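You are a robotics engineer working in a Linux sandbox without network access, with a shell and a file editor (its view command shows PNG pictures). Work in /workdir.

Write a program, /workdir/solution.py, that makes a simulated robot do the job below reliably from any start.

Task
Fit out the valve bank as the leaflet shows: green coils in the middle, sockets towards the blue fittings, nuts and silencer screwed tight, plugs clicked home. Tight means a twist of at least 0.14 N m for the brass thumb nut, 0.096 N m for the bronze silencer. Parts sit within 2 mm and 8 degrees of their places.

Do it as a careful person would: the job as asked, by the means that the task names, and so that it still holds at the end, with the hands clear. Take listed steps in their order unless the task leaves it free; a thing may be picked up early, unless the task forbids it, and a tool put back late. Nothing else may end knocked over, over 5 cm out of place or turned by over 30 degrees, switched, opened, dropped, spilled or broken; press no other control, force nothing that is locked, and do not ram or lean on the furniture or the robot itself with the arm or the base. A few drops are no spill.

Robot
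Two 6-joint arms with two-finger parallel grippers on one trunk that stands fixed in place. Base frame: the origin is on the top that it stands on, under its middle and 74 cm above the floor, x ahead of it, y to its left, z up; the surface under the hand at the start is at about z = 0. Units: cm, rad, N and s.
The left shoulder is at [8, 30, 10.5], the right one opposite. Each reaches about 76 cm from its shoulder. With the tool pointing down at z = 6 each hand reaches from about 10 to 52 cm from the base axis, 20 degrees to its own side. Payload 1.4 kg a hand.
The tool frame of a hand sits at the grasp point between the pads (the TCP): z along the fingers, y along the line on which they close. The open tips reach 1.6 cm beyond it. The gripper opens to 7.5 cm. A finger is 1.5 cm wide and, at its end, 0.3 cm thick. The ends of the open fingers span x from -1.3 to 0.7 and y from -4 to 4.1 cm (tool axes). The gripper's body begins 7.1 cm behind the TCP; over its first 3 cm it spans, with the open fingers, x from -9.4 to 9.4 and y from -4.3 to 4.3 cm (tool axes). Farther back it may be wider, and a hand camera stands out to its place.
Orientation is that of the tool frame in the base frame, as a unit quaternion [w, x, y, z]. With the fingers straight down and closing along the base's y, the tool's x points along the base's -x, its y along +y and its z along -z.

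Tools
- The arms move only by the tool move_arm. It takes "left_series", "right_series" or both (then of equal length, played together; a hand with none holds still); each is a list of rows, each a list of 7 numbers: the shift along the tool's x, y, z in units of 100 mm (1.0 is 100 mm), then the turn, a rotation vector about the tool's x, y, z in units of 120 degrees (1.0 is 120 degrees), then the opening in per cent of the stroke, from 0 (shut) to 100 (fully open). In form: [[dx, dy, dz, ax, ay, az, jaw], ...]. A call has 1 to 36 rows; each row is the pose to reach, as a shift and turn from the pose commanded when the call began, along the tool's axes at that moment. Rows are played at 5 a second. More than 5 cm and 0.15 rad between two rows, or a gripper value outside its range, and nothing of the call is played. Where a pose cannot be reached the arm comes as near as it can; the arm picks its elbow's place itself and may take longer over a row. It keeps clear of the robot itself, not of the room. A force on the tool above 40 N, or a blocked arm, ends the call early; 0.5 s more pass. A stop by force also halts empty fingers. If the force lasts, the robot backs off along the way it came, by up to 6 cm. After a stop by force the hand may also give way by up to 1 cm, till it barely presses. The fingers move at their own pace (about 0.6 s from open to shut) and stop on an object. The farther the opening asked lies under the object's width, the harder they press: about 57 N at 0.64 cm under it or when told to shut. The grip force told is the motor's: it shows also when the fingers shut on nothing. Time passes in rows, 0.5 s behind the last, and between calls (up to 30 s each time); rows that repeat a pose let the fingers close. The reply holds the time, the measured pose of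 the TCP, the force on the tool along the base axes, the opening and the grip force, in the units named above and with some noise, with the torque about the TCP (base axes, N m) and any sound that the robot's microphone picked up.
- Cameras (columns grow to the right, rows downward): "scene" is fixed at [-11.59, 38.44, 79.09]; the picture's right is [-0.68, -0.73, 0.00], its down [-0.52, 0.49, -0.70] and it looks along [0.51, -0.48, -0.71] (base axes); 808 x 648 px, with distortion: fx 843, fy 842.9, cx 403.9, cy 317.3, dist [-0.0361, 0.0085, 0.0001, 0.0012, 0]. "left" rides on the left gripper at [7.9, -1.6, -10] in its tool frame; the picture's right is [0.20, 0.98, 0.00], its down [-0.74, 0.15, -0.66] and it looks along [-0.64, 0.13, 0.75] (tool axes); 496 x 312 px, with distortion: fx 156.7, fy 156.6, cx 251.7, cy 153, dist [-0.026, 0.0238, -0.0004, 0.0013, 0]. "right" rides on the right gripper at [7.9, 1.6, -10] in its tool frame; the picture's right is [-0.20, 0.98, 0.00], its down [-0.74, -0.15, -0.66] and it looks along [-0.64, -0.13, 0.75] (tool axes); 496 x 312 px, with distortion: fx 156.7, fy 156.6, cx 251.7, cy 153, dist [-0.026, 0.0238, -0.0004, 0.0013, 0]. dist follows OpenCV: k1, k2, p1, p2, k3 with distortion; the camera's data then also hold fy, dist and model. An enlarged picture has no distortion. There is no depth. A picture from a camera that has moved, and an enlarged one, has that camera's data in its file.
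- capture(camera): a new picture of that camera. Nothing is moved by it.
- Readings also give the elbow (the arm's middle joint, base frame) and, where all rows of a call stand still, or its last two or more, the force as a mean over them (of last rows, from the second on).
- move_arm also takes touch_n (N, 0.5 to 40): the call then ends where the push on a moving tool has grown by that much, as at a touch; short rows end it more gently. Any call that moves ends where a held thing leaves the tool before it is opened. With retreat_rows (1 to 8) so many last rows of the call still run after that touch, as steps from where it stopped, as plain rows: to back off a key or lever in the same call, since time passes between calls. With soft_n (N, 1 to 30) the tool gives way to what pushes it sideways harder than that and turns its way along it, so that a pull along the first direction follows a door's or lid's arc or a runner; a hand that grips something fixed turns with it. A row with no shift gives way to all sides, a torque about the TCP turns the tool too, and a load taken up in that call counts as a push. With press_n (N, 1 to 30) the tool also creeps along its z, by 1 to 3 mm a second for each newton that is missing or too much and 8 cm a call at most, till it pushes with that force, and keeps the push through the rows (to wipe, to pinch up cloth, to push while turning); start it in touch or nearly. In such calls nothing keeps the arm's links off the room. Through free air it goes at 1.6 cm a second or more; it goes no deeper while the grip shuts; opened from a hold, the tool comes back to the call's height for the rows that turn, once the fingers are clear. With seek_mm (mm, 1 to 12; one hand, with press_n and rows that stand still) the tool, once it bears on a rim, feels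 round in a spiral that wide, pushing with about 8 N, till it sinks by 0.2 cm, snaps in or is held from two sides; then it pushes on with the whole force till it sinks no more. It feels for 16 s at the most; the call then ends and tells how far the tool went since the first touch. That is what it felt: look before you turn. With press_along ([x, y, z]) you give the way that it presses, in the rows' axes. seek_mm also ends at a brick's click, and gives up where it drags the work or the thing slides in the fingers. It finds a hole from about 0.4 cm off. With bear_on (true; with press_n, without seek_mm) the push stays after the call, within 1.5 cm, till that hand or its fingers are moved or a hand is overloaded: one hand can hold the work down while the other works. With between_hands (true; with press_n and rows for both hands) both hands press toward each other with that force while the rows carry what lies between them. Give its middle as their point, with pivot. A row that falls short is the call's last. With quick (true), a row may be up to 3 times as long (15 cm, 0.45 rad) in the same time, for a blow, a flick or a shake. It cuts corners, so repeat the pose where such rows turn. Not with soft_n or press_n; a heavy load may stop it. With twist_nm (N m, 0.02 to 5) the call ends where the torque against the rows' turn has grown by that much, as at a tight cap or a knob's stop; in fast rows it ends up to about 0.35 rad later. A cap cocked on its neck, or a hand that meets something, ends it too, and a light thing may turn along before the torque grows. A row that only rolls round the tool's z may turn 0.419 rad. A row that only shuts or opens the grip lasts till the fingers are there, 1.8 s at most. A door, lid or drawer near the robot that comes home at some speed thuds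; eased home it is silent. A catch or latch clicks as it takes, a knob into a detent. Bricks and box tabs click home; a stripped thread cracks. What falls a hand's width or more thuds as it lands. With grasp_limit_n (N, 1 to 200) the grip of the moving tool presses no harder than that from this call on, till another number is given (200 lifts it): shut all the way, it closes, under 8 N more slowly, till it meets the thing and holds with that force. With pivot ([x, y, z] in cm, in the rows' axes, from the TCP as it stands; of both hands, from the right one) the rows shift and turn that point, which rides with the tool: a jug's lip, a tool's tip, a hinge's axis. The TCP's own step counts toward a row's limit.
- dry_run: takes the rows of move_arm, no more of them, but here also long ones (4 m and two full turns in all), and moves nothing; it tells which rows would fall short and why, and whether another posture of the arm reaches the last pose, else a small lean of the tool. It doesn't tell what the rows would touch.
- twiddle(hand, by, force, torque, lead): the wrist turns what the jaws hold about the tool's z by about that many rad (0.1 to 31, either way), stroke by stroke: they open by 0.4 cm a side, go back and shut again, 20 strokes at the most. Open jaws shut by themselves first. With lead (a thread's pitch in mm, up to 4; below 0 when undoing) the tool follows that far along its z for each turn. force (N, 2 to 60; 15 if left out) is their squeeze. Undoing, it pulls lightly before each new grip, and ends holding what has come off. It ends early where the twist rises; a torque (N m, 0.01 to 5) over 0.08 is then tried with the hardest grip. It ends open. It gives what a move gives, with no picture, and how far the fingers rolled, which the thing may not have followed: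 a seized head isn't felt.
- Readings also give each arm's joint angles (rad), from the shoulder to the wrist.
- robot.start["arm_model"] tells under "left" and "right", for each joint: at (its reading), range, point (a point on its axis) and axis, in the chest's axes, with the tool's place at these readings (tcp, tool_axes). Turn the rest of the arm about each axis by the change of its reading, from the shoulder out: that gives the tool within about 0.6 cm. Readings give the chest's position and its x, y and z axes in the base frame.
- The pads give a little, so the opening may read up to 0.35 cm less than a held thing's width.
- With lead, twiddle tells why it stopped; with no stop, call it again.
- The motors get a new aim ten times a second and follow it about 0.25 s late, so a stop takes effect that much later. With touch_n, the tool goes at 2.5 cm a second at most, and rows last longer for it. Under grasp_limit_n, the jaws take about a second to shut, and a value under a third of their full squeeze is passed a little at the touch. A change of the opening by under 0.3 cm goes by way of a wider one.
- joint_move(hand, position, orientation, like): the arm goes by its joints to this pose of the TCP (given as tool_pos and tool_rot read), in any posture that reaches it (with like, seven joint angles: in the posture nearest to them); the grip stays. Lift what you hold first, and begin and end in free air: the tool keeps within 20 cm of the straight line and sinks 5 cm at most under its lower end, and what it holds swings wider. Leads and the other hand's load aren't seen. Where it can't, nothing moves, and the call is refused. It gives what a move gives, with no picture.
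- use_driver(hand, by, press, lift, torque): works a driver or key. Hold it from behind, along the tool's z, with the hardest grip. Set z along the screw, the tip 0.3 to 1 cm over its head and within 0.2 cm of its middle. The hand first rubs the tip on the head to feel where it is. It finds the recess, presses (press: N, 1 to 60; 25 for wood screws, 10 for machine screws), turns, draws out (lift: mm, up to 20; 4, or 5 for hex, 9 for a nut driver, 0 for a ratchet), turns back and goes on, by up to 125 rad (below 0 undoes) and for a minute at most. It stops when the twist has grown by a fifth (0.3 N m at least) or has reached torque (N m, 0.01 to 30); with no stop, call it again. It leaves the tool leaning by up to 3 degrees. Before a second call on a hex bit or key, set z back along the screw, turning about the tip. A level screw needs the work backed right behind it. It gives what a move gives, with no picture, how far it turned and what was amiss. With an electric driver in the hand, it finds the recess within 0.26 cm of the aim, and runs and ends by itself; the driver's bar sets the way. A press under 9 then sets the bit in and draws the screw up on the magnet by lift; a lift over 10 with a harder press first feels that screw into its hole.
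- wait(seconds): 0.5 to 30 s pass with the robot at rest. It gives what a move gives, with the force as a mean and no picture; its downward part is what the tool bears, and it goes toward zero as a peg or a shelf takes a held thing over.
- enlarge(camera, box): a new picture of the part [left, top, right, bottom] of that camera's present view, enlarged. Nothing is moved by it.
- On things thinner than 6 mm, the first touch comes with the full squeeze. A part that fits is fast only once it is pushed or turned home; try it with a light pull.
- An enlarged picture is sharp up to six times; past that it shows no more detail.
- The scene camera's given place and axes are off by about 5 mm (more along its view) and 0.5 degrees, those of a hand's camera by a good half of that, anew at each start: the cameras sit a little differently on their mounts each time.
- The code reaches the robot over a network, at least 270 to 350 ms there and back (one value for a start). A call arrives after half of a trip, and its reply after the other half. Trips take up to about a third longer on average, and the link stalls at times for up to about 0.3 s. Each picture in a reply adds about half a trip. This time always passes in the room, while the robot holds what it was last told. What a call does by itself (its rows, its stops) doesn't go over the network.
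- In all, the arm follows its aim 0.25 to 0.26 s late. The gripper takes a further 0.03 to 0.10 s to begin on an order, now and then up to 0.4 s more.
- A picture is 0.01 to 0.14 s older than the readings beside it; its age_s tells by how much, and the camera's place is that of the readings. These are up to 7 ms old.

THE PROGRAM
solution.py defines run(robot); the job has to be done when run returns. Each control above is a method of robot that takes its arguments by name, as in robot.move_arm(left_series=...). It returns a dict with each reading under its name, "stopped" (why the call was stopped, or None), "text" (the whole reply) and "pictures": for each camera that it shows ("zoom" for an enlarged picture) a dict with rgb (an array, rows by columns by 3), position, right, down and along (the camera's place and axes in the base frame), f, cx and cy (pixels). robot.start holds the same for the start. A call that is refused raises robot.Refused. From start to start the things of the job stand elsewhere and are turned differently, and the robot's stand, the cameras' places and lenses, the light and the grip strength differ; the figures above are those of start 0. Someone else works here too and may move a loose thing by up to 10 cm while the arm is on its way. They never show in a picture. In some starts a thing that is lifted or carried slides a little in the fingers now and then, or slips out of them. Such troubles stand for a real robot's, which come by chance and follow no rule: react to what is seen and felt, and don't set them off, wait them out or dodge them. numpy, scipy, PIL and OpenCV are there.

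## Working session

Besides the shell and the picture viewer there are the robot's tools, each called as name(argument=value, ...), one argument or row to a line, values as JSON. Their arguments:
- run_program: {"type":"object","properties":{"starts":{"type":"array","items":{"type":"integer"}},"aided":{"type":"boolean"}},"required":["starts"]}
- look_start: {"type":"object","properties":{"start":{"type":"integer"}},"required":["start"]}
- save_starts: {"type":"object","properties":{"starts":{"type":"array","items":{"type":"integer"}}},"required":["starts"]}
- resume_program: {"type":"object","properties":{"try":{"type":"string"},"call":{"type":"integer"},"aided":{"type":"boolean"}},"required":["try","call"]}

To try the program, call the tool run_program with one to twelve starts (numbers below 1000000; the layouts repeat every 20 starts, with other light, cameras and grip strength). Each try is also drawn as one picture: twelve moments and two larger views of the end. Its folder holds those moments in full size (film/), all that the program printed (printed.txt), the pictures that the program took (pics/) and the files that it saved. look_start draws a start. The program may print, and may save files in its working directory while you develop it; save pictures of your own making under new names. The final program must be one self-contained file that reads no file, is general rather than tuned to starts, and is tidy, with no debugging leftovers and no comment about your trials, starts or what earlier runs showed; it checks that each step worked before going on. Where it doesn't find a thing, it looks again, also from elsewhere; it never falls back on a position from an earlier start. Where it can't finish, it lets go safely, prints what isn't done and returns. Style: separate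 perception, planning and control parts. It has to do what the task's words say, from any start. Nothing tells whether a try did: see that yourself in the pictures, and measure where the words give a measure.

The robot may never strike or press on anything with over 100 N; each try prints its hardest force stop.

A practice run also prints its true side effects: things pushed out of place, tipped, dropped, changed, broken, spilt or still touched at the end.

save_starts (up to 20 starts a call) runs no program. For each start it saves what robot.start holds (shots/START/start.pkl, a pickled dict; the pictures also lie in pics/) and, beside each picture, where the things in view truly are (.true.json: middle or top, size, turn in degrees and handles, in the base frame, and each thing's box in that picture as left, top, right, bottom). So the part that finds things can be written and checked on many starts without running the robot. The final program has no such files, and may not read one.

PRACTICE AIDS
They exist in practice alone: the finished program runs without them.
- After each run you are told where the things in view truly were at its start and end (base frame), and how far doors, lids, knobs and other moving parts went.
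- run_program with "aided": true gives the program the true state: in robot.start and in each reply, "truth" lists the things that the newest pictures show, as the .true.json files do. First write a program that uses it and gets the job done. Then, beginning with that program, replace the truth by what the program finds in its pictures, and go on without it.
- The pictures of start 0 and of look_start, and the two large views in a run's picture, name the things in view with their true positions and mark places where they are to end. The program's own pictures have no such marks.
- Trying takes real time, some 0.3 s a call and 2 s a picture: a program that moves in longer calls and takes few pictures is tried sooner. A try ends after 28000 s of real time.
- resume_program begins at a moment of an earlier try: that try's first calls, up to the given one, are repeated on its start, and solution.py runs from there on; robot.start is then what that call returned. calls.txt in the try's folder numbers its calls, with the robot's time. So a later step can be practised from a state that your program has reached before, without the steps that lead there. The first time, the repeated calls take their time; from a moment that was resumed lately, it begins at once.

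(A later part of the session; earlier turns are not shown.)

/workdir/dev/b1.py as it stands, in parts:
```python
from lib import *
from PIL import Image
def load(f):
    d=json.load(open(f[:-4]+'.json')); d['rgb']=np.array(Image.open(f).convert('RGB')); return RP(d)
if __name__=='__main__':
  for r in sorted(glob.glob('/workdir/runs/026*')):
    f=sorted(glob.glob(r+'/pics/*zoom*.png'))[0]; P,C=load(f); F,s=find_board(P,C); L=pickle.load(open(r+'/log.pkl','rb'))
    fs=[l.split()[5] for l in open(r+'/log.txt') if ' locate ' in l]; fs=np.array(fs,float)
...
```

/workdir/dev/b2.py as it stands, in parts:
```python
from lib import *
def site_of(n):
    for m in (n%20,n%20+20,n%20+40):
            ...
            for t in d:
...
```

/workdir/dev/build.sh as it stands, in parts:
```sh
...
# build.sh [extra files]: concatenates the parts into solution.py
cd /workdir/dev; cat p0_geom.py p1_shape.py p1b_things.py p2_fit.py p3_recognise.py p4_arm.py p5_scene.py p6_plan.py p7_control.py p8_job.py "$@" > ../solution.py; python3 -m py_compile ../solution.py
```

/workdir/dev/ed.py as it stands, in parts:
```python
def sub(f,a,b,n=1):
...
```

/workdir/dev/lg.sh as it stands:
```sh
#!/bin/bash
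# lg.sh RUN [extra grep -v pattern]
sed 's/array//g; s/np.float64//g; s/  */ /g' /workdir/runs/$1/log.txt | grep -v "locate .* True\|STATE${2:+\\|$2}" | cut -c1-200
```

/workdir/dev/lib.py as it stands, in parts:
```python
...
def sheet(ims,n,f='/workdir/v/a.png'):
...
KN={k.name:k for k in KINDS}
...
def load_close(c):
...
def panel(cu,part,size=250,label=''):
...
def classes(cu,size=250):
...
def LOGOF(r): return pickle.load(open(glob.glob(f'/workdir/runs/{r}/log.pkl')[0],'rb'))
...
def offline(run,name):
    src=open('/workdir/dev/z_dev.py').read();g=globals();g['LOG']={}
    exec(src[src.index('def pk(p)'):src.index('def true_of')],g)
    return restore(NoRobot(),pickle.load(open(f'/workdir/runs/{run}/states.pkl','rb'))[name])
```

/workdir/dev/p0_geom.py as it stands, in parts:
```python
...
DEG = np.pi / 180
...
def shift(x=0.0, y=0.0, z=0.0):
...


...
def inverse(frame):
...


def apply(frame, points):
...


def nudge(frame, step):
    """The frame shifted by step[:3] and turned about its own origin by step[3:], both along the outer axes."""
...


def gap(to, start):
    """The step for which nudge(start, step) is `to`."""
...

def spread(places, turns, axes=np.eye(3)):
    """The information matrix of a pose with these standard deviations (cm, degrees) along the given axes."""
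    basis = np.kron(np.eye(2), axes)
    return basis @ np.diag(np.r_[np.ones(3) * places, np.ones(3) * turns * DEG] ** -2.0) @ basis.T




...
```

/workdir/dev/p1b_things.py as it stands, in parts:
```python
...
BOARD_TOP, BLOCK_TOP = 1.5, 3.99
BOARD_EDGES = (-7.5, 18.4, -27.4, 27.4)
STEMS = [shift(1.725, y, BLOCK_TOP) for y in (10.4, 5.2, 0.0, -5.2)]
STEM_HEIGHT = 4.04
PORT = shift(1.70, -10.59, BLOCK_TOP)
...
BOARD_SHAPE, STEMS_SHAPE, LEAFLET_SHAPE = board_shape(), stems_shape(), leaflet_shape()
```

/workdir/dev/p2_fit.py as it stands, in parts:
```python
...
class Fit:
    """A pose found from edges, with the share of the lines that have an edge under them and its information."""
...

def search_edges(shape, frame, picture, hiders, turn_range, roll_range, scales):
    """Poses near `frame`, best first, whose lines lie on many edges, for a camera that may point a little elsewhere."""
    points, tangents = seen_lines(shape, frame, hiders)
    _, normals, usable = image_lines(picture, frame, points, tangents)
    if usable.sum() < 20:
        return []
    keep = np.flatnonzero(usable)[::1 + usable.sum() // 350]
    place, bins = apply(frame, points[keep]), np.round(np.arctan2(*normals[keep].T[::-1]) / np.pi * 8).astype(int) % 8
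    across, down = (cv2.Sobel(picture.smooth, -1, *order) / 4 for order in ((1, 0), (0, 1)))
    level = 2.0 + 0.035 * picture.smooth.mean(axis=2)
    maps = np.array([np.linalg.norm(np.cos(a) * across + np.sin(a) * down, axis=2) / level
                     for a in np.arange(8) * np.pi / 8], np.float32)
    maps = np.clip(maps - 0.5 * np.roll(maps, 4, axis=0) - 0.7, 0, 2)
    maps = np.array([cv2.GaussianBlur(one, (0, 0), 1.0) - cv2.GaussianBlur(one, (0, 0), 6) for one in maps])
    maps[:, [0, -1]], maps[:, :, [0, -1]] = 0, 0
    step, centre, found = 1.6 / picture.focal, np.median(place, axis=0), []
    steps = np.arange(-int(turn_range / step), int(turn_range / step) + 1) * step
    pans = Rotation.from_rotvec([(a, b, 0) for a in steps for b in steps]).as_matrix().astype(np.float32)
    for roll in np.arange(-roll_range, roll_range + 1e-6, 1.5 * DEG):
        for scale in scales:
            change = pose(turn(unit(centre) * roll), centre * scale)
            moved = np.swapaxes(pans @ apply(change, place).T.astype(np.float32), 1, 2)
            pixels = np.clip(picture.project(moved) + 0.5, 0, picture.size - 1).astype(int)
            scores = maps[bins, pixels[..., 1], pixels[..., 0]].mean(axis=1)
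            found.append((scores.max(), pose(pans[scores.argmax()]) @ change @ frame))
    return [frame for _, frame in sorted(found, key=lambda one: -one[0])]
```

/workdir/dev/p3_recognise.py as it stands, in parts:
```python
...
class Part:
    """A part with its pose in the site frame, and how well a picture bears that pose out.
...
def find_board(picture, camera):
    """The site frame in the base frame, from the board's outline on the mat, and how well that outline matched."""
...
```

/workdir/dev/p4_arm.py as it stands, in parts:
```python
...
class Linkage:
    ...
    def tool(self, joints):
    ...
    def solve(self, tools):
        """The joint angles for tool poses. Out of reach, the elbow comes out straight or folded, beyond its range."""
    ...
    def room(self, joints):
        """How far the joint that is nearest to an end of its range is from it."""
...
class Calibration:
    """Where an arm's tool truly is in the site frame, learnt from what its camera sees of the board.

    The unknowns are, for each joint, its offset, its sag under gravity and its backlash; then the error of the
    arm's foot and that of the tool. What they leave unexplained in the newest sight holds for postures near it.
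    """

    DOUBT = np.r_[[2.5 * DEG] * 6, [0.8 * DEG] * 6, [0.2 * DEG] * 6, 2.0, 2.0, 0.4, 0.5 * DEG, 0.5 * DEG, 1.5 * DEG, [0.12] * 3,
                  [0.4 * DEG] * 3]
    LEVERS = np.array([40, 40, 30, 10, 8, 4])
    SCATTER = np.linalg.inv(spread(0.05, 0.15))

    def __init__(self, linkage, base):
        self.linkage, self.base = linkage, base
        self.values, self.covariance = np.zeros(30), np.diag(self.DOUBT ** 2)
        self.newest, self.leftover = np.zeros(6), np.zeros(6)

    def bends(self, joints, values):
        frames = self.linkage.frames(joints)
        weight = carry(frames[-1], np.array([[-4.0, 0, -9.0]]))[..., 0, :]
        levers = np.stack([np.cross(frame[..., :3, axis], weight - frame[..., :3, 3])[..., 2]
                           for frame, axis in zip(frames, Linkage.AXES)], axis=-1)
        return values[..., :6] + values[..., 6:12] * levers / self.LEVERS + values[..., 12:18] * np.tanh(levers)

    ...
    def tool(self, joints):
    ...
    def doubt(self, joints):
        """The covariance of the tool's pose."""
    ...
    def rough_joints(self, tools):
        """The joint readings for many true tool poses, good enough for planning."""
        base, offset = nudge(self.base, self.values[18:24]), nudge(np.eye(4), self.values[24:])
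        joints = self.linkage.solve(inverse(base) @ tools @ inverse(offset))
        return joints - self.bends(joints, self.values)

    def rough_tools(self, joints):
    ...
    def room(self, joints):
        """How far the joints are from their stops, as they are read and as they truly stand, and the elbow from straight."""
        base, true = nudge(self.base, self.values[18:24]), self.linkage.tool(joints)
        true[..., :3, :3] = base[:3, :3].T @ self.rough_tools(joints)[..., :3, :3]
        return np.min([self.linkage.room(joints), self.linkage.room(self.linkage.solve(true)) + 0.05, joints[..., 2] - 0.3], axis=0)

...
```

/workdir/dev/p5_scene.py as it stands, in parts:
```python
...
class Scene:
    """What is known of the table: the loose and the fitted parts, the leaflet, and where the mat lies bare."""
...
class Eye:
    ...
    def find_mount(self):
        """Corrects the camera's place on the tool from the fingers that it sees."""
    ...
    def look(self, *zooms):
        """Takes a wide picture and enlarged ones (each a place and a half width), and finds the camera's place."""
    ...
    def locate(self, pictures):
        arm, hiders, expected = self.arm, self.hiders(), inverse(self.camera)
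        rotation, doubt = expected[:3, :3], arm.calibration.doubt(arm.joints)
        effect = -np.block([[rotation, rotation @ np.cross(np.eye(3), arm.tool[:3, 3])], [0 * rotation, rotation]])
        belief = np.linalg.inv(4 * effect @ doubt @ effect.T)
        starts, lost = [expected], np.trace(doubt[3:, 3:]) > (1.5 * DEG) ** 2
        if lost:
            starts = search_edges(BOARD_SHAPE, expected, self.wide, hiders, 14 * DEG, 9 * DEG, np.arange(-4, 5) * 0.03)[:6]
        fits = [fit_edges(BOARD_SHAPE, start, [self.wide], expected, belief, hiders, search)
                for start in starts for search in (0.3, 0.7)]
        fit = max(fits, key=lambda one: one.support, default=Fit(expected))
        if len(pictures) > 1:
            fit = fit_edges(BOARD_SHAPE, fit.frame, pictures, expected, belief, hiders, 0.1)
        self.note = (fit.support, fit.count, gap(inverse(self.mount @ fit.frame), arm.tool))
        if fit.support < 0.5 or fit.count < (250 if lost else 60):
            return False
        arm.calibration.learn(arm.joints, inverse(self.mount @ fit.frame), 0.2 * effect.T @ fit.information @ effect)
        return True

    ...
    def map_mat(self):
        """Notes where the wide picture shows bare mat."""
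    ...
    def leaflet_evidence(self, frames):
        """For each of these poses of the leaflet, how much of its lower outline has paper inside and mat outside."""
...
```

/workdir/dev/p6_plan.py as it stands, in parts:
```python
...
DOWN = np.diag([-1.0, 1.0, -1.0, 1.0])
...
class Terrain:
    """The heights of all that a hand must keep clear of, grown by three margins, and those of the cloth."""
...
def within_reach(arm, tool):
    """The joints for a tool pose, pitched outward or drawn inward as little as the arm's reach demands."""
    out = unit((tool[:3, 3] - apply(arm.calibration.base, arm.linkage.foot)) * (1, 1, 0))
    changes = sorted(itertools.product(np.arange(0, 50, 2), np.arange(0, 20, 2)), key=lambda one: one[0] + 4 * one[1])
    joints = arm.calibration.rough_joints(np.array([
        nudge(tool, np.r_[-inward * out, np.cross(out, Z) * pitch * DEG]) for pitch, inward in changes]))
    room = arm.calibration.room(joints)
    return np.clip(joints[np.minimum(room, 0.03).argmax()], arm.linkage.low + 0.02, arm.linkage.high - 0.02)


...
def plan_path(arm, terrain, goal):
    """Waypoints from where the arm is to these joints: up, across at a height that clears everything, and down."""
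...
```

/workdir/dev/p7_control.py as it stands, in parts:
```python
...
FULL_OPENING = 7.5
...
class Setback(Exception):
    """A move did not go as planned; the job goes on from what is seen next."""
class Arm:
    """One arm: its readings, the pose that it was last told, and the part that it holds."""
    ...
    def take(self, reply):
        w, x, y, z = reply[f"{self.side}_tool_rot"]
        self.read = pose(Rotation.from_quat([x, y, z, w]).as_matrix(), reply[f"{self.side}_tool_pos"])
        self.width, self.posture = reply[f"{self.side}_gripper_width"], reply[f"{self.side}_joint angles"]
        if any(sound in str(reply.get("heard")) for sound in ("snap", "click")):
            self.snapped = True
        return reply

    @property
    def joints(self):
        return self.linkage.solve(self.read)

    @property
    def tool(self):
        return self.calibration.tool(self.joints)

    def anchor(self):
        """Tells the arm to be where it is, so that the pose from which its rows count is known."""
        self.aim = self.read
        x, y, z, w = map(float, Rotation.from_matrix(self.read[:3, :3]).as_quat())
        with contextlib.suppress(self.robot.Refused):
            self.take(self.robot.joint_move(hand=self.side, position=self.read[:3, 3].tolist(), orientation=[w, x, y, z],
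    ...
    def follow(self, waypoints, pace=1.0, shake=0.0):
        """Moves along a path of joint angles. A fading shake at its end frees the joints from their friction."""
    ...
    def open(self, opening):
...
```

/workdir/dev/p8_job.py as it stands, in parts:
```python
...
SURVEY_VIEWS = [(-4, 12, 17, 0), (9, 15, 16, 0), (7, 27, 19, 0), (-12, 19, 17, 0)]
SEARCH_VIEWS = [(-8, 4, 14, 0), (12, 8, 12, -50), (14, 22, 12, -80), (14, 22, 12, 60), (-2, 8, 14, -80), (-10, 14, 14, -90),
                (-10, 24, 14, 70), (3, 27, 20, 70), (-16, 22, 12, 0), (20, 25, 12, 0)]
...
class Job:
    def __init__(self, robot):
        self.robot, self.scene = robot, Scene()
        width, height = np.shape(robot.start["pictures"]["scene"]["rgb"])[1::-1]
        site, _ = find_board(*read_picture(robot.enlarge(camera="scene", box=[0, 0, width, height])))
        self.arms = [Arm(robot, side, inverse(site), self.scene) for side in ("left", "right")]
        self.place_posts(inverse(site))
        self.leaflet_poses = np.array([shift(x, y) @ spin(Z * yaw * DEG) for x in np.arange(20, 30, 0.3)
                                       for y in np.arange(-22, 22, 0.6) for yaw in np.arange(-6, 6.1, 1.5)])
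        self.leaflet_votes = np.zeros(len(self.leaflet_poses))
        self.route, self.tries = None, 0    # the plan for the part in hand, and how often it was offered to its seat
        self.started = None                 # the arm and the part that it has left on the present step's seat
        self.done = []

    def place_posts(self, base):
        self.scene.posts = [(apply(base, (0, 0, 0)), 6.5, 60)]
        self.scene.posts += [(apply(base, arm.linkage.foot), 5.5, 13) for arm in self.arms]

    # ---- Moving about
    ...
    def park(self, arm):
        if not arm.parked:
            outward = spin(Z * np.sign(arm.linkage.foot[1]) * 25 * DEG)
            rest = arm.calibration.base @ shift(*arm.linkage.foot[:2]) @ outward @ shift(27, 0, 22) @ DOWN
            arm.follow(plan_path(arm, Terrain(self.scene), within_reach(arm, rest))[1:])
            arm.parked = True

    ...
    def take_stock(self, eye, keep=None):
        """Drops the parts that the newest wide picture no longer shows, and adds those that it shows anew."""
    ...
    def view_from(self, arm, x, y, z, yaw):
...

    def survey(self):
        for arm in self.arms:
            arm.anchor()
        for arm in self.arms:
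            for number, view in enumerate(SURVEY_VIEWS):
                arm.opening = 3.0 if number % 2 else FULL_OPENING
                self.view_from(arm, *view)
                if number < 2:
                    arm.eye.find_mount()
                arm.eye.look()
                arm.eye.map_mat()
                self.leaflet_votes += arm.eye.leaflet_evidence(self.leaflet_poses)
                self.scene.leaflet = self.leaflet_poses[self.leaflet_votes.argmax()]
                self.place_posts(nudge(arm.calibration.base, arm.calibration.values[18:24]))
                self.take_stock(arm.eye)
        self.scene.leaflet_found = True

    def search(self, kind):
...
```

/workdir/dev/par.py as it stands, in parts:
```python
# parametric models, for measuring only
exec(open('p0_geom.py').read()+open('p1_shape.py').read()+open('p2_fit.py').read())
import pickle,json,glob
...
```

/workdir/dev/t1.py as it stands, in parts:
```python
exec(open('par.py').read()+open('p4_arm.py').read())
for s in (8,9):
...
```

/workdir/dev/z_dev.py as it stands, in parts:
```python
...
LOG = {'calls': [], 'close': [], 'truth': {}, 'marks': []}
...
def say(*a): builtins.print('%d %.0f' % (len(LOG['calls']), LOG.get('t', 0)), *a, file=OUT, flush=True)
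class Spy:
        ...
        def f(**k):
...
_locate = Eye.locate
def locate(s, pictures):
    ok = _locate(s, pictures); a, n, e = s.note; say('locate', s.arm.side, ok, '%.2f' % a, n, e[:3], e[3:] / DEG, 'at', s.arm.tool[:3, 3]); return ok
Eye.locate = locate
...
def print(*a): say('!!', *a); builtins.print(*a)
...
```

```bash
cd /workdir/dev; python3 - <<'EOF'
from ed import sub
sub('p4_arm.py','''    DOUBT = np.r_[[2.5 * DEG] * 6, [0.8 * DEG] * 6, [0.2 * DEG] * 6, 2.0, 2.0, 0.4, 0.5 * DEG, 0.5 * DEG, 1.5 * DEG, [0.12] * 3,
                  [0.4 * DEG] * 3]''','''    DOUBT = np.r_[np.repeat([2.5, 0.8, 0.2], 6) * DEG, 4.0, 4.0, 0.4, np.array([0.5, 0.5, 1.5]) * DEG,
                  np.repeat([0.12, 0.4 * DEG], 3)]''')
sub('p4_arm.py','''    def bends(self, joints, values):''','''    @property
    def stand(self):
        """The base frame in the site frame."""
        return nudge(self.base, self.values[18:24])

    def bends(self, joints, values):''')
sub('p4_arm.py','''        base, offset = nudge(self.base, self.values[18:24]), nudge(np.eye(4), self.values[24:])
        joints = self.linkage.solve(inverse(base) @ tools @ inverse(offset))''','''        joints = self.linkage.solve(inverse(self.stand) @ tools @ inverse(nudge(np.eye(4), self.values[24:])))''')
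sub('p4_arm.py','''        base, offset = nudge(self.base, self.values[18:24]), nudge(np.eye(4), self.values[24:])
        return base @ self.linkage.tool(joints + self.bends(joints, self.values)) @ offset''','''        tools = self.linkage.tool(joints + self.bends(joints, self.values))
        return self.stand @ tools @ nudge(np.eye(4), self.values[24:])''')
sub('p4_arm.py','''        base, true = nudge(self.base, self.values[18:24]), self.linkage.tool(joints)
        true[..., :3, :3] = base[:3, :3].T @ self.rough_tools(joints)[..., :3, :3]
        return np.min([self.linkage.room(joints), self.linkage.room(self.linkage.solve(true)) + 0.05, joints[..., 2] - 0.3], axis=0)''','''        linkage, true = self.linkage, self.linkage.tool(joints)
        true[..., :3, :3] = self.stand[:3, :3].T @ self.rough_tools(joints)[..., :3, :3]
        return np.min([linkage.room(joints), linkage.room(linkage.solve(true)) + 0.05, joints[..., 2] - 0.3], axis=0)''')
sub('p6_plan.py','apply(arm.calibration.base, arm.linkage.foot)','apply(arm.calibration.stand, arm.linkage.foot)')
sub('p5_scene.py','''        starts, lost = [expected], np.trace(doubt[3:, 3:]) > (1.5 * DEG) ** 2
        if lost:
            starts = search_edges(BOARD_SHAPE, expected, self.wide, hiders, 14 * DEG, 9 * DEG, np.arange(-4, 5) * 0.03)[:6]
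        fits = [fit_edges(BOARD_SHAPE, start, [self.wide], expected, belief, hiders, search)
                for start in starts for search in (0.3, 0.7)]
        fit = max(fits, key=lambda one: one.support, default=Fit(expected))
        if len(pictures) > 1:
            fit = fit_edges(BOARD_SHAPE, fit.frame, pictures, expected, belief, hiders, 0.1)
        self.note = (fit.support, fit.count, gap(inverse(self.mount @ fit.frame), arm.tool))
        if fit.support < 0.5 or fit.count < (250 if lost else 60):
            return False
''','''
        def best_fit(starts):
            fits = [fit_edges(BOARD_SHAPE, start, [self.wide], expected, belief, hiders, search)
                    for start in starts for search in (0.3, 0.7)]
            return max(fits, key=lambda one: one.support, default=Fit(expected))

        fit, lost = best_fit([expected]), np.trace(doubt[3:, 3:]) > (1.5 * DEG) ** 2
        if lost or fit.support < 0.55:
            fit = best_fit([fit.frame] + search_edges(BOARD_SHAPE, expected, self.wide, hiders, 14 * DEG if lost else 4 * DEG))
        if lost and fit.support < 0.72:
            fit = best_fit(fit.frame @ shift(y=stems * STEM_PITCH) for stems in range(-2, 3))
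        if len(pictures) > 1:
            fit = fit_edges(BOARD_SHAPE, fit.frame, pictures, expected, belief, hiders, 0.1)
        if fit.support < (0.65 if lost else 0.55) or fit.count < (250 if lost else 60):
            return False
''')
sub('p2_fit.py','''def search_edges(shape, frame, picture, hiders, turn_range, roll_range, scales):
    """Poses near `frame`, best first, whose lines lie on many edges, for a camera that may point a little elsewhere."""''','''def search_edges(shape, frame, picture, hiders, turn_range):
    """A few poses near `frame` whose lines lie on many edges, for a camera that may point this far elsewhere."""''')
sub('p2_fit.py','''    for roll in np.arange(-roll_range, roll_range + 1e-6, 1.5 * DEG):
        for scale in scales:
''','''    for roll in plus_minus(0.65 * turn_range, 1.5 * DEG):
        for scale in plus_minus(0.5 * turn_range, 0.03):
''')
sub('p2_fit.py','''    step, centre, found = 1.6 / picture.focal, np.median(place, axis=0), []
    steps = np.arange(-int(turn_range / step), int(turn_range / step) + 1) * step
''','''    steps, centre, found = plus_minus(turn_range, 1.6 / picture.focal), np.median(place, axis=0), []
''')
sub('p2_fit.py','key=lambda one: -one[0])]','key=lambda one: -one[0])[:6]]')
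sub('p0_geom.py','''def spread(''','''def plus_minus(limit, step):
    return np.arange(-int(limit / step), int(limit / step) + 1) * step


def spread(''')
sub('p1b_things.py','STEMS = [shift(1.725, y, BLOCK_TOP) for y in (10.4, 5.2, 0.0, -5.2)]\nSTEM_HEIGHT = 4.04','STEM_PITCH, STEM_HEIGHT = 5.2, 4.04\nSTEMS = [shift(1.725, index * STEM_PITCH, BLOCK_TOP) for index in (2, 1, 0, -1)]')
sub('p8_job.py','''            rest = arm.calibration.base @ shift(*arm.linkage.foot[:2]) @ outward @ shift(27, 0, 22) @ DOWN
            arm.follow(plan_path(arm, Terrain(self.scene), within_reach(arm, rest))[1:])''','''            rest = arm.linkage.solve(shift(*arm.linkage.foot[:2]) @ outward @ shift(27, 0, 22) @ DOWN)
            arm.follow(plan_path(arm, Terrain(self.scene), rest)[1:])''')
sub('p8_job.py','''    def survey(self):
        for arm in self.arms:
            arm.anchor()
        for arm in self.arms:
            for number, view in enumerate(SURVEY_VIEWS):
                arm.opening = 3.0 if number % 2 else FULL_OPENING
                self.view_from(arm, *view)
                if number < 2:
                    arm.eye.find_mount()
                arm.eye.look()
                arm.eye.map_mat()
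                self.leaflet_votes += arm.eye.leaflet_evidence(self.leaflet_poses)
                self.scene.leaflet = self.leaflet_poses[self.leaflet_votes.argmax()]
                self.place_posts(nudge(arm.calibration.base, arm.calibration.values[18:24]))
                self.take_stock(arm.eye)
        self.scene.leaflet_found = True
''','''    def lock_on(self, arm):
        """Looks down from one place after another till this hand's camera has found the board."""
        arm.opening = FULL_OPENING
        for view in FIRST_VIEWS:
            self.view_from(arm, *view)
            arm.eye.find_mount()
            arm.eye.look()
            if arm.eye.located:
                return
            if not any(one.calibration.values.any() for one in self.arms):
                self.move_stand(inverse(find_board(arm.eye.wide, arm.read @ arm.eye.mount)[0]))
        raise Setback(f"the {arm.side} camera does not find the board")

    def survey(self):
        """Lets each hand look over its side of the table, for the parts, the leaflet and the bare mat."""
        for arm in self.arms:
            arm.anchor()
        for arm in self.arms:
            self.lock_on(arm)
            for number, view in enumerate(SURVEY_VIEWS):
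                if number > 0:
                    arm.opening = 3.0 if number % 2 else FULL_OPENING
                    self.view_from(arm, *view)
                    if number == 1:
                        arm.eye.find_mount()
                    arm.eye.look()
                if arm.eye.located:
                    self.move_stand(arm.calibration.stand)
                    arm.eye.map_mat()
                    self.leaflet_votes += arm.eye.leaflet_evidence(self.leaflet_poses)
                    self.scene.leaflet = self.leaflet_poses[self.leaflet_votes.argmax()]
                    self.take_stock(arm.eye)
        self.scene.leaflet_found = True
''')
sub('p8_job.py','''    def place_posts(self, base):
        self.scene.posts = [(apply(base, (0, 0, 0)), 6.5, 60)]
        self.scene.posts += [(apply(base, arm.linkage.foot), 5.5, 13) for arm in self.arms]
''','''    def move_stand(self, base):
        """Notes where the robot stands in the site frame, also for an arm that has not yet seen the board."""
        self.scene.posts = [(apply(base, (0, 0, 0)), 6.5, 60)]
        for arm in self.arms:
            self.scene.posts.append((apply(base, arm.linkage.foot), 5.5, 13))
            if not arm.calibration.values.any():
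                arm.calibration.base = base
''')
sub('p8_job.py','self.place_posts(inverse(site))','self.move_stand(inverse(site))')
sub('p8_job.py','SEARCH_VIEWS = ','FIRST_VIEWS = [SURVEY_VIEWS[0], SURVEY_VIEWS[0], (-2, 4, 17, 0), (0, 10, 21, 0)]\nSEARCH_VIEWS = ')
sub('z_dev.py','''def locate(s, pictures):
    ok = _locate(s, pictures); a, n, e = s.note; say(''','''_fe = fit_edges
def fit_edges(shape, frame, pictures, *a, **k):
    r = _fe(shape, frame, pictures, *a, **k)
    if shape is BOARD_SHAPE and (len(pictures) > 1 or r.support > LOG['fit'].support): LOG['fit'] = r
    return r
def locate(s, pictures):
    LOG['fit'] = Fit(inverse(s.camera)); T = s.arm.tool; ok = _locate(s, pictures); f = LOG.pop('fit'); a, n, e = f.support, f.count, gap(inverse(s.mount @ f.frame), T); say(''')
EOF
cat > b3.py <<'EOF'
from b1 import *
exec(open('p7_control.py').read())
class R:
    Refused=Exception
    def enlarge(s,**k): d=json.load(open(s.f[:-4]+'.json')); d['rgb']=np.array(Image.open(s.f).convert('RGB')); return {'pictures':{'zoom':d}}
from b2 import site_of
rng=np.random.default_rng(int(sys.argv[1]))
for n in map(int,sys.argv[2:]):
    r=R(); r.start=pickle.load(open(f'/workdir/shots/{n}/start.pkl','rb')); r.f=sorted(glob.glob(f'/workdir/runs/026_start{n}/pics/*zoom*.png'))[1]; s=site_of(n); out=[]
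    for e in [(1.2,6.8),(0,0),rng.uniform(-4,4,2),rng.uniform(-8,8,2),rng.uniform(-12,12,2)]:
        a=Arm(r,'left',inverse(shift(*(s+e))),Scene()); t=time.process_time(); a.eye.look()
        if a.eye.located: out.append('%s->%s %.0fs'%(np.round(e,0),(inverse(a.calibration.stand)[:2,3]-s).round(1),time.process_time()-t))
        else:
            F,sc=find_board(a.eye.wide,a.read@a.eye.mount); a.calibration.base=inverse(F); a.eye.look(); out.append('%s LOST %s %s'%(np.round(e,0),(F[:2,3]-s).round(1),a.eye.located and (inverse(a.calibration.stand)[:2,3]-s).round(1)))
    print(n,' | '.join(out),flush=True)
EOF
(python3 b3.py 0 22 20 33 36 > /tmp/a.txt 2>&1 & python3 b3.py 1 37 39 29 30 > /tmp/b.txt 2>&1; wait); cat /tmp/a.txt /tmp/b.txt | sed 's/  */ /g'
```

```text
22 [1. 7.]->[0.3 0.1] 3s | [0 0]->[ 0.4 -0.2] 3s | [ 1. -2.]->[ 0.5 -0.3] 3s | [-7. -8.] LOST [-0.9 1.5] [ 0.3 -0.1] | [ 8. 10.] LOST [-0.9 1.5] [ 0.3 -0.1]
20 [1. 7.]->[-0.4 0.5] 3s | [0 0]->[-0.5 0.1] 2s | [1. 2.]->[-0.4 0.2] 2s | [1. 7.]->[-0.5 0.5] 3s | [ 8. -12.] LOST [ 1.7 -5.1] [0.1 0.1]
33 [1. 7.]->[1.2 0.9] 2s | [0 0]->[1.2 0.6] 2s | [ 3. -4.]->[ 1.2 -0. ] 3s | [ 4. -5.]->[1.6 0.4] 3s | [9. 1.] LOST [-0.4 6. ] [1.1 0.9]
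36 [1. 7.]->[-0.3 -0.1] 2s | [0 0]->[-0.2 -0.3] 2s | [-2. -1.]->[-0.3 -0.4] 2s | [-8. -6.] LOST [ 0.2 -1.6] [ 0.2 -0.2] | [4. 4.] LOST [ 0.2 -1.6] [ 0.2 -0.2]
37 [1. 7.]->[0.9 0.5] 3s | [0 0]->[0.9 0.2] 2s | [0. 4.]->[0.6 0.7] 2s | [-6. 7.] LOST [-0.4 3.5] [0.5 0.8] | [-5. -2.]->[0.6 0. ] 3s
39 [1. 7.]->[0.4 0.5] 3s | [0 0]->[0.4 0.1] 2s | [ 3. -1.]->[0.6 0.1] 2s | [ 1. -8.]->[ 0.5 -0.2] 3s | [6. 1.]->[0.8 0.3] 2s
29 [1. 7.]->[0.1 0.6] 3s | [0 0]->[0.1 0.2] 2s | [-1. 2.]->[-0. 0.3] 2s | [-3. -1.]->[-0.1 0.2] 2s | [-9. -2.] LOST [-0.8 0.1] [-0.3 0.1]
30 [1. 7.]->[0. 0.3] 3s | [0 0]->[-0.1 -0. ] 2s | [-2. -2.]->[-0.3 -0.2] 2s | [ 4. -4.]->[ 0.2 -0.1] 2s | [-0. 12.]->[-0.1 0.6] 3s
```

```bash
cd /workdir/dev; cp ../solution.py /tmp/prev_solution.py; ./lg.sh 026_start20 | sed 's/np.True_/T/; s/moved//g' | grep -B17 -A9 "does not go into" | grep -v "^.* route" | cut -c1-170
```

```text
86 138 height 4.45 est [0.04 5.28 9.96] err [-0.16 -0.02 0.16] tilt 0 yaw -90.0
89 147 # lined [1.73 5.2 3.99] lean 16 est [0.13 5.36 9.49] err [-0.07 0.06 0.09] tilt 1 yaw -90.0
94 151 HeldCloseup 24 green coil 2 [1.46 0.01 0.57] tilt 164 [0.68 0.74] ('', ([-0., 0., 0.]), ([-0.09, -0.06, -0.02]))
94 151 height 3.09 est [0.18 5.24 8.56] err [-0.12 0.04 0.06] tilt 2 yaw -91.0
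95 170 > move_arm {'press_n': 8, 'seek_mm': 3} | | the left tool went since the first touch: [0.02, -0.01, 0.0]
99 171 HeldCloseup 25 green coil 2 [1.46 0. 0.56] tilt 164 [0.69 0.73] ('', ([ 0.01, -0. , -0.01]), ([0. , 0.1 , 0.01]))
99 171 height 3.11 est [0.18 5.21 8.57] err [-0.12 0.01 0.07] tilt 4 yaw -91.0
103 175 HeldCloseup 26 green coil 2 [1.46 0. 0.56] tilt 164 [0.68 0.72] ('', ([-0., 0., -0.]), ([ 0.08, -0.03, -0.05]))
103 175 height 3.10 est [0.19 5.15 8.58] err [-0.11 0.05 0.08] tilt 3 yaw -90.0
104 195 > move_arm {'press_n': 8, 'seek_mm': 4} | | the left tool went since the first touch: [-0.02, -0.03, 0.0]
108 196 HeldCloseup 27 green coil 2 [1.46 0. 0.56] tilt 164 [0.69 0.73] ('', ([-0., -0., 0.]), ([-0. , 0.07, -0.06]))
108 196 height 3.11 est [0.16 5.13 8.56] err [-0.14 0.03 0.16] tilt 4 yaw -90.0
112 200 HeldCloseup 28 green coil 2 [1.46 0. 0.56] tilt 164 [0.69 0.74] ('', ([ 0.01, 0. , -0. ]), ([-0.06, 0.08, 0. ]))
112 200 height 3.10 est [0.18 5.11 8.56] err [-0.22 0.01 0.06] tilt 3 yaw -90.0
113 219 > move_arm {'press_n': 8, 'seek_mm': 5} | | the left tool went since the first touch: [-0.11, 0.0, 0.0]
117 220 HeldCloseup 29 green coil 2 [1.46 0. 0.56] tilt 164 [0.67 0.75] ('', ([-0.01, -0. , 0. ]), ([ 0.05, -0.09, -0. ]))
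117 220 height 3.13 est [0.1 5.12 8.52] err [-0.2 0.02 0.12] tilt 5 yaw -91.0
117 220 !! coil 2: the green coil does not go into its seat
119 226 # fast False 0.64
122 228 HeldCloseup 30 green coil 2 [ 1.45 -0. 0.56] tilt 164 [0.69 0.74] ('', ([-0. , -0.01, 0.01]), ([ 0.11, -0.03, -0.06]))
122 228 # recovered; missing [0, 0, 0, 0, 0]
126 233 HeldCloseup 31 green coil 2 [1.46 0. 0.57] tilt 164 [0.69 0.74] ('', ([0., 0., 0.]), ([ 0.03, -0.05, 0.05]))
126 233 height 4.69 est [ 0.14 5.4 10.18] err [-0.16 0. 0.08] tilt 1 yaw -90.0
129 242 # lined [1.73 5.2 3.99] lean 16 est [0.2 5.23 9.52] err [-0.2 0.03 0.12] tilt 1 yaw -90.0
137 251 HeldCloseup 32 green coil 2 [1.4 0.01 0.64] tilt 165 [0.67 0.7 ] ('', ([-0.06, 0.01, 0.07]), ([-0.1 , -0.67, -0.09]))
137 251 height 0.14 est [0.16 5.23 5.61] err [-0.14 0.03 0.01] tilt 1 yaw -91.0
137 251 # inserted coil 2 est [0.16 5.23 5.61] err [-0.14 0.03 0.01] tilt 1 yaw -91.0
```

```bash
cd /workdir/dev; f() { ./lg.sh $1 | sed 's/np.True_/T/; s/moved//g; s/Closeup/C/' | grep -B$3 -A$4 "$2" | cut -c1-150; echo; }; f 026_start37 "not in the hand" 5 9; f 026_start30 "not in the hand" 4 7; for n in 20 33 36 37 39 29 30; do echo $n $(grep -c "set down" ../runs/026_start$n/log.txt) downs, $(grep -c "seek_mm" ../runs/026_start$n/log.txt) seeks, maxcost $(grep -o "cost [0-9.]*" ../runs/026_start$n/log.txt | cut -c6- | sort -n | tail -1), $(grep -o "heard[^/]*" ../runs/026_start$n/log.txt | sort | uniq -c | tr '\n' ' '); done
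```

```text
719 1361 # set down [ 9.64 -11.37 2.52] tilt 94
719 1361 route [ 10.1 -13.07 2.46] cost 2.92 right cpu 1.2
722 1371 C 99 silencer 1 [ 10.03 -13.34 2.4 ] tilt 94 [0.16 0.59] ('', ([-0.07, -0.28, -0.06]), ([-0.12, 0.45, 0.79]))
722 1371 route [ 10.03 -13.34 2.4 ] cost 2.64 right cpu 0.0
729 1381 HeldC 100 silencer 0 [-0.66 0.09 2.18] tilt 33 [0.25 0.36] ('', ([0.13, 0.09, 0.12]), ([ 17.43, -166.19, 13.9 ]))
729 1381 !! silencer: the silencer is not in the hand as it should be
732 1384 HeldC 101 silencer 0 [-0.62 0.05 2.16] tilt 32 [0.25 0.42] ('', ([0.16, 0.05, 0.09]), ([ 16.78, -165.65, 13.96]))
743 1406 C 102 silencer 2 [ 8.31 -12.18 2.42] tilt 94 [0.73 0.61] 
743 1406 # put aside
743 1406 route [ 8.31 -12.18 2.42] cost 4.19 right cpu 1.1
746 1413 C 103 silencer 2 [ 8.33 -12.25 2.42] tilt 94 [0.77 0.58] ('', ([ 0.02, -0.07, 0. ]), ([ 0.05, 0. , -0.03]))
746 1413 route [ 8.33 -12.25 2.42] cost 3.89 right cpu 0.0
753 1426 HeldC 104 silencer 2 [-1.06 -0.01 1.18] tilt 94 [0.69 0.59] ('', ([-0.05, -0.01, 0.16]), ([-0.56, 3.63, -0.21]))
753 1426 # picked right silencer [ 8.33 -12.25 2.42] lean 4 w 1.49 est [ 8.29 -12.44 4.92] err [ 0.09 -0.14 -0.08] tilt 89 yaw 153.0
757 1432 HeldC 105 silencer 2 [-1.05 -0.01 1.16] tilt 94 [0.7 0.6] ('', ([ 0.01, 0. , -0.01]), ([-0.28, 0.14, 0.23]))

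582 1200 route [ -1.11 -10.27 5.15] cost 1.62 right cpu 0.9
585 1207 C 71 plug 2 [ -1. -10.33 5.37] tilt 93 [0.71 0.82] ('', ([ 0.11, -0.06, 0.23]), ([ 3.12, -179.43, -5.24]))
585 1207 route [ -1. -10.33 5.37] cost 1.40 right cpu 0.0
591 1217 HeldC 72 plug 0 [-0.04 0.01 1.21] tilt 168 [-0.44 0.51] ('', ([-0.24, 0.01, 0.14]), ([ 0.65, -56.52, 0.52]))
591 1217 !! plug 3: the plug is not in the hand as it should be
594 1219 HeldC 73 plug 0 [-0.03 0.01 1.21] tilt 169 [-0.48 0.52] ('', ([-0.23, 0.01, 0.14]), ([ 0.81, -56.43, 0.38]))
608 1244 C 74 plug 2 [ 8.83 -12.65 2.63] tilt 89 [0.65 0.66] 
608 1244 # put aside
608 1244 route [ 2.9 -31.42 1.49] cost 4.15 right cpu 1.0
608 1244 route [ 8.83 -12.65 2.63] cost 3.32 right cpu 1.0
611 1253 C 75 plug 2 [ 8.83 -12.67 2.67] tilt 89 [0.64 0.73] ('', ([ 0. , -0.02, 0.05]), ([-0.33, -0.13, -0.24]))
611 1253 route [ 8.83 -12.67 2.67] cost 3.02 right cpu 0.0

20 3 downs, 7 seeks, maxcost 3.47, 4 heard: snap
33 2 downs, 8 seeks, maxcost 23.07, 4 heard: snap
36 2 downs, 7 seeks, maxcost 25.87, 4 heard: snap
37 7 downs, 5 seeks, maxcost 9.69, 4 heard: snap
39 4 downs, 5 seeks, maxcost 7.45, 4 heard: snap
29 0 downs, 7 seeks, maxcost 5.32, 4 heard: snap
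30 5 downs, 4 seeks, maxcost 4.31, 4 heard: snap
```

```bash
cd /workdir/dev; cat > cv.py <<'EOF'
from lib import *
ims=[]
for a in sys.argv[1:]:
    r,idx=a.split(':'); L=LOGOF(r)
    for i in map(int,idx.split(',')):
        c=L['close'][i]; cu,kinds,ex=load_close(c); res=Part(KN[c['result'][0]],c['result'][1])
        ims.append(np.vstack([panel(cu,None,220,'%s %d'%(r[-2:],i)),panel(cu,res,220),classes(cu,220)]))
sheet(ims,len(ims))
EOF
python3 cv.py 026_start37:99,100,102 026_start30:71,72,74
```

```text
(no output)
```

View /workdir/v/a.png

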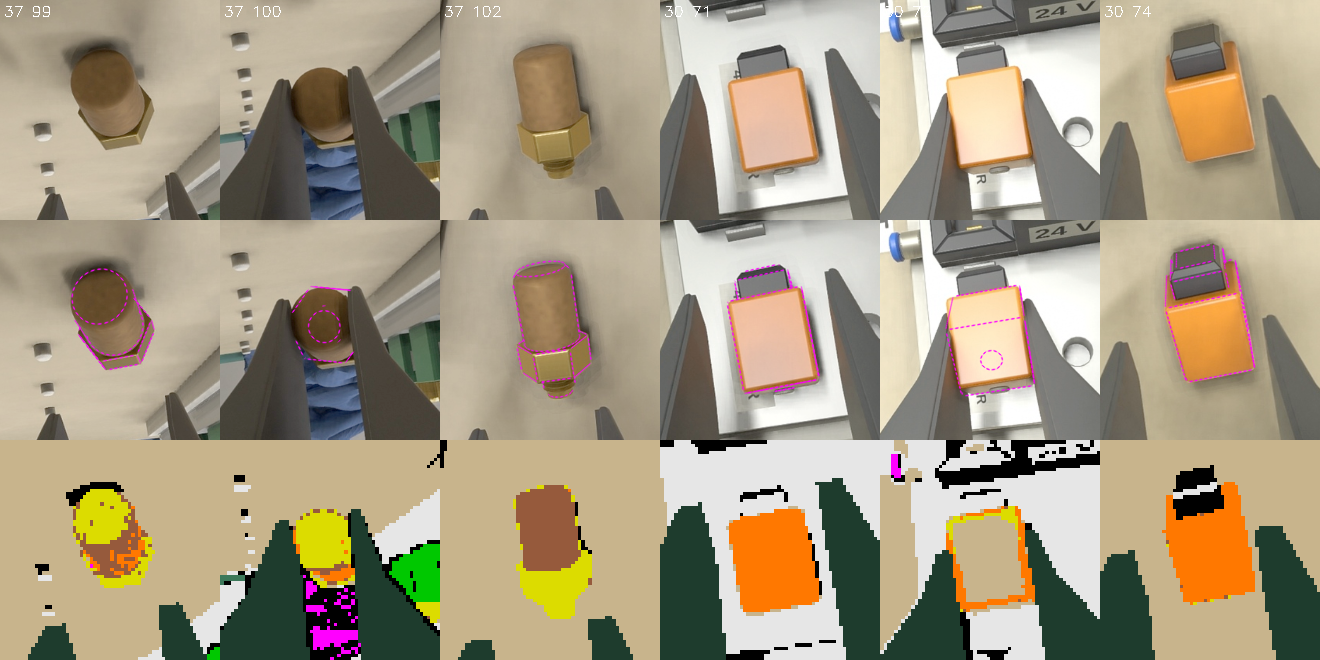

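```bash
cd /workdir/dev; ls; wc -l p*.py z_dev.py mock.py; cat build.sh
```

```text
an3.py
an4.py
an5.py
an6.py
an7.py
an8.py
an9.py
b1.py
b2.py
b3.py
base.py
boxes1.pkl
boxes2.pkl
build.sh
c1.py
c2.py
c3.py
c4.py
c5.py
c6.py
caps.pkl
col.pkl
cv.py
ed.py
ex1.py
ex2.py
ex3.py
ex4.py
lg.sh
lib.py
loc8.pkl
man.pkl
meas.py
mock.py
old_p8.py
p0_geom.py
p1_shape.py
p1b_things.py
p2_fit.py
p3_recognise.py
p4_arm.py
p5_scene.py
p6_plan.py
p7_control.py
p8_job.py
par.py
probe.pkl
pv.py
t1.py
t10.py
t11.py
t12.py
t13.py
t14.py
t15.py
t16.py
t2.py
t3.py
t4.py
t5.py
t6.py
t7.py
t8.py
t9.py
views8.pkl
x1.py
x2.py
x3.py
x4.py
x5.py
z_dev.py
   118 p0_geom.py
   122 p1_shape.py
   197 p1b_things.py
   190 p2_fit.py
   223 p3_recognise.py
   155 p4_arm.py
   193 p5_scene.py
   318 p6_plan.py
   118 p7_control.py
   412 p8_job.py
   116 par.py
     8 pv.py
   131 z_dev.py
   111 mock.py
  2412 total
#!/bin/bash
# build.sh [extra files]: concatenates the parts into solution.py
cd /workdir/dev; cat p0_geom.py p1_shape.py p1b_things.py p2_fit.py p3_recognise.py p4_arm.py p5_scene.py p6_plan.py p7_control.py p8_job.py "$@" > ../solution.py; python3 -m py_compile ../solution.py
```

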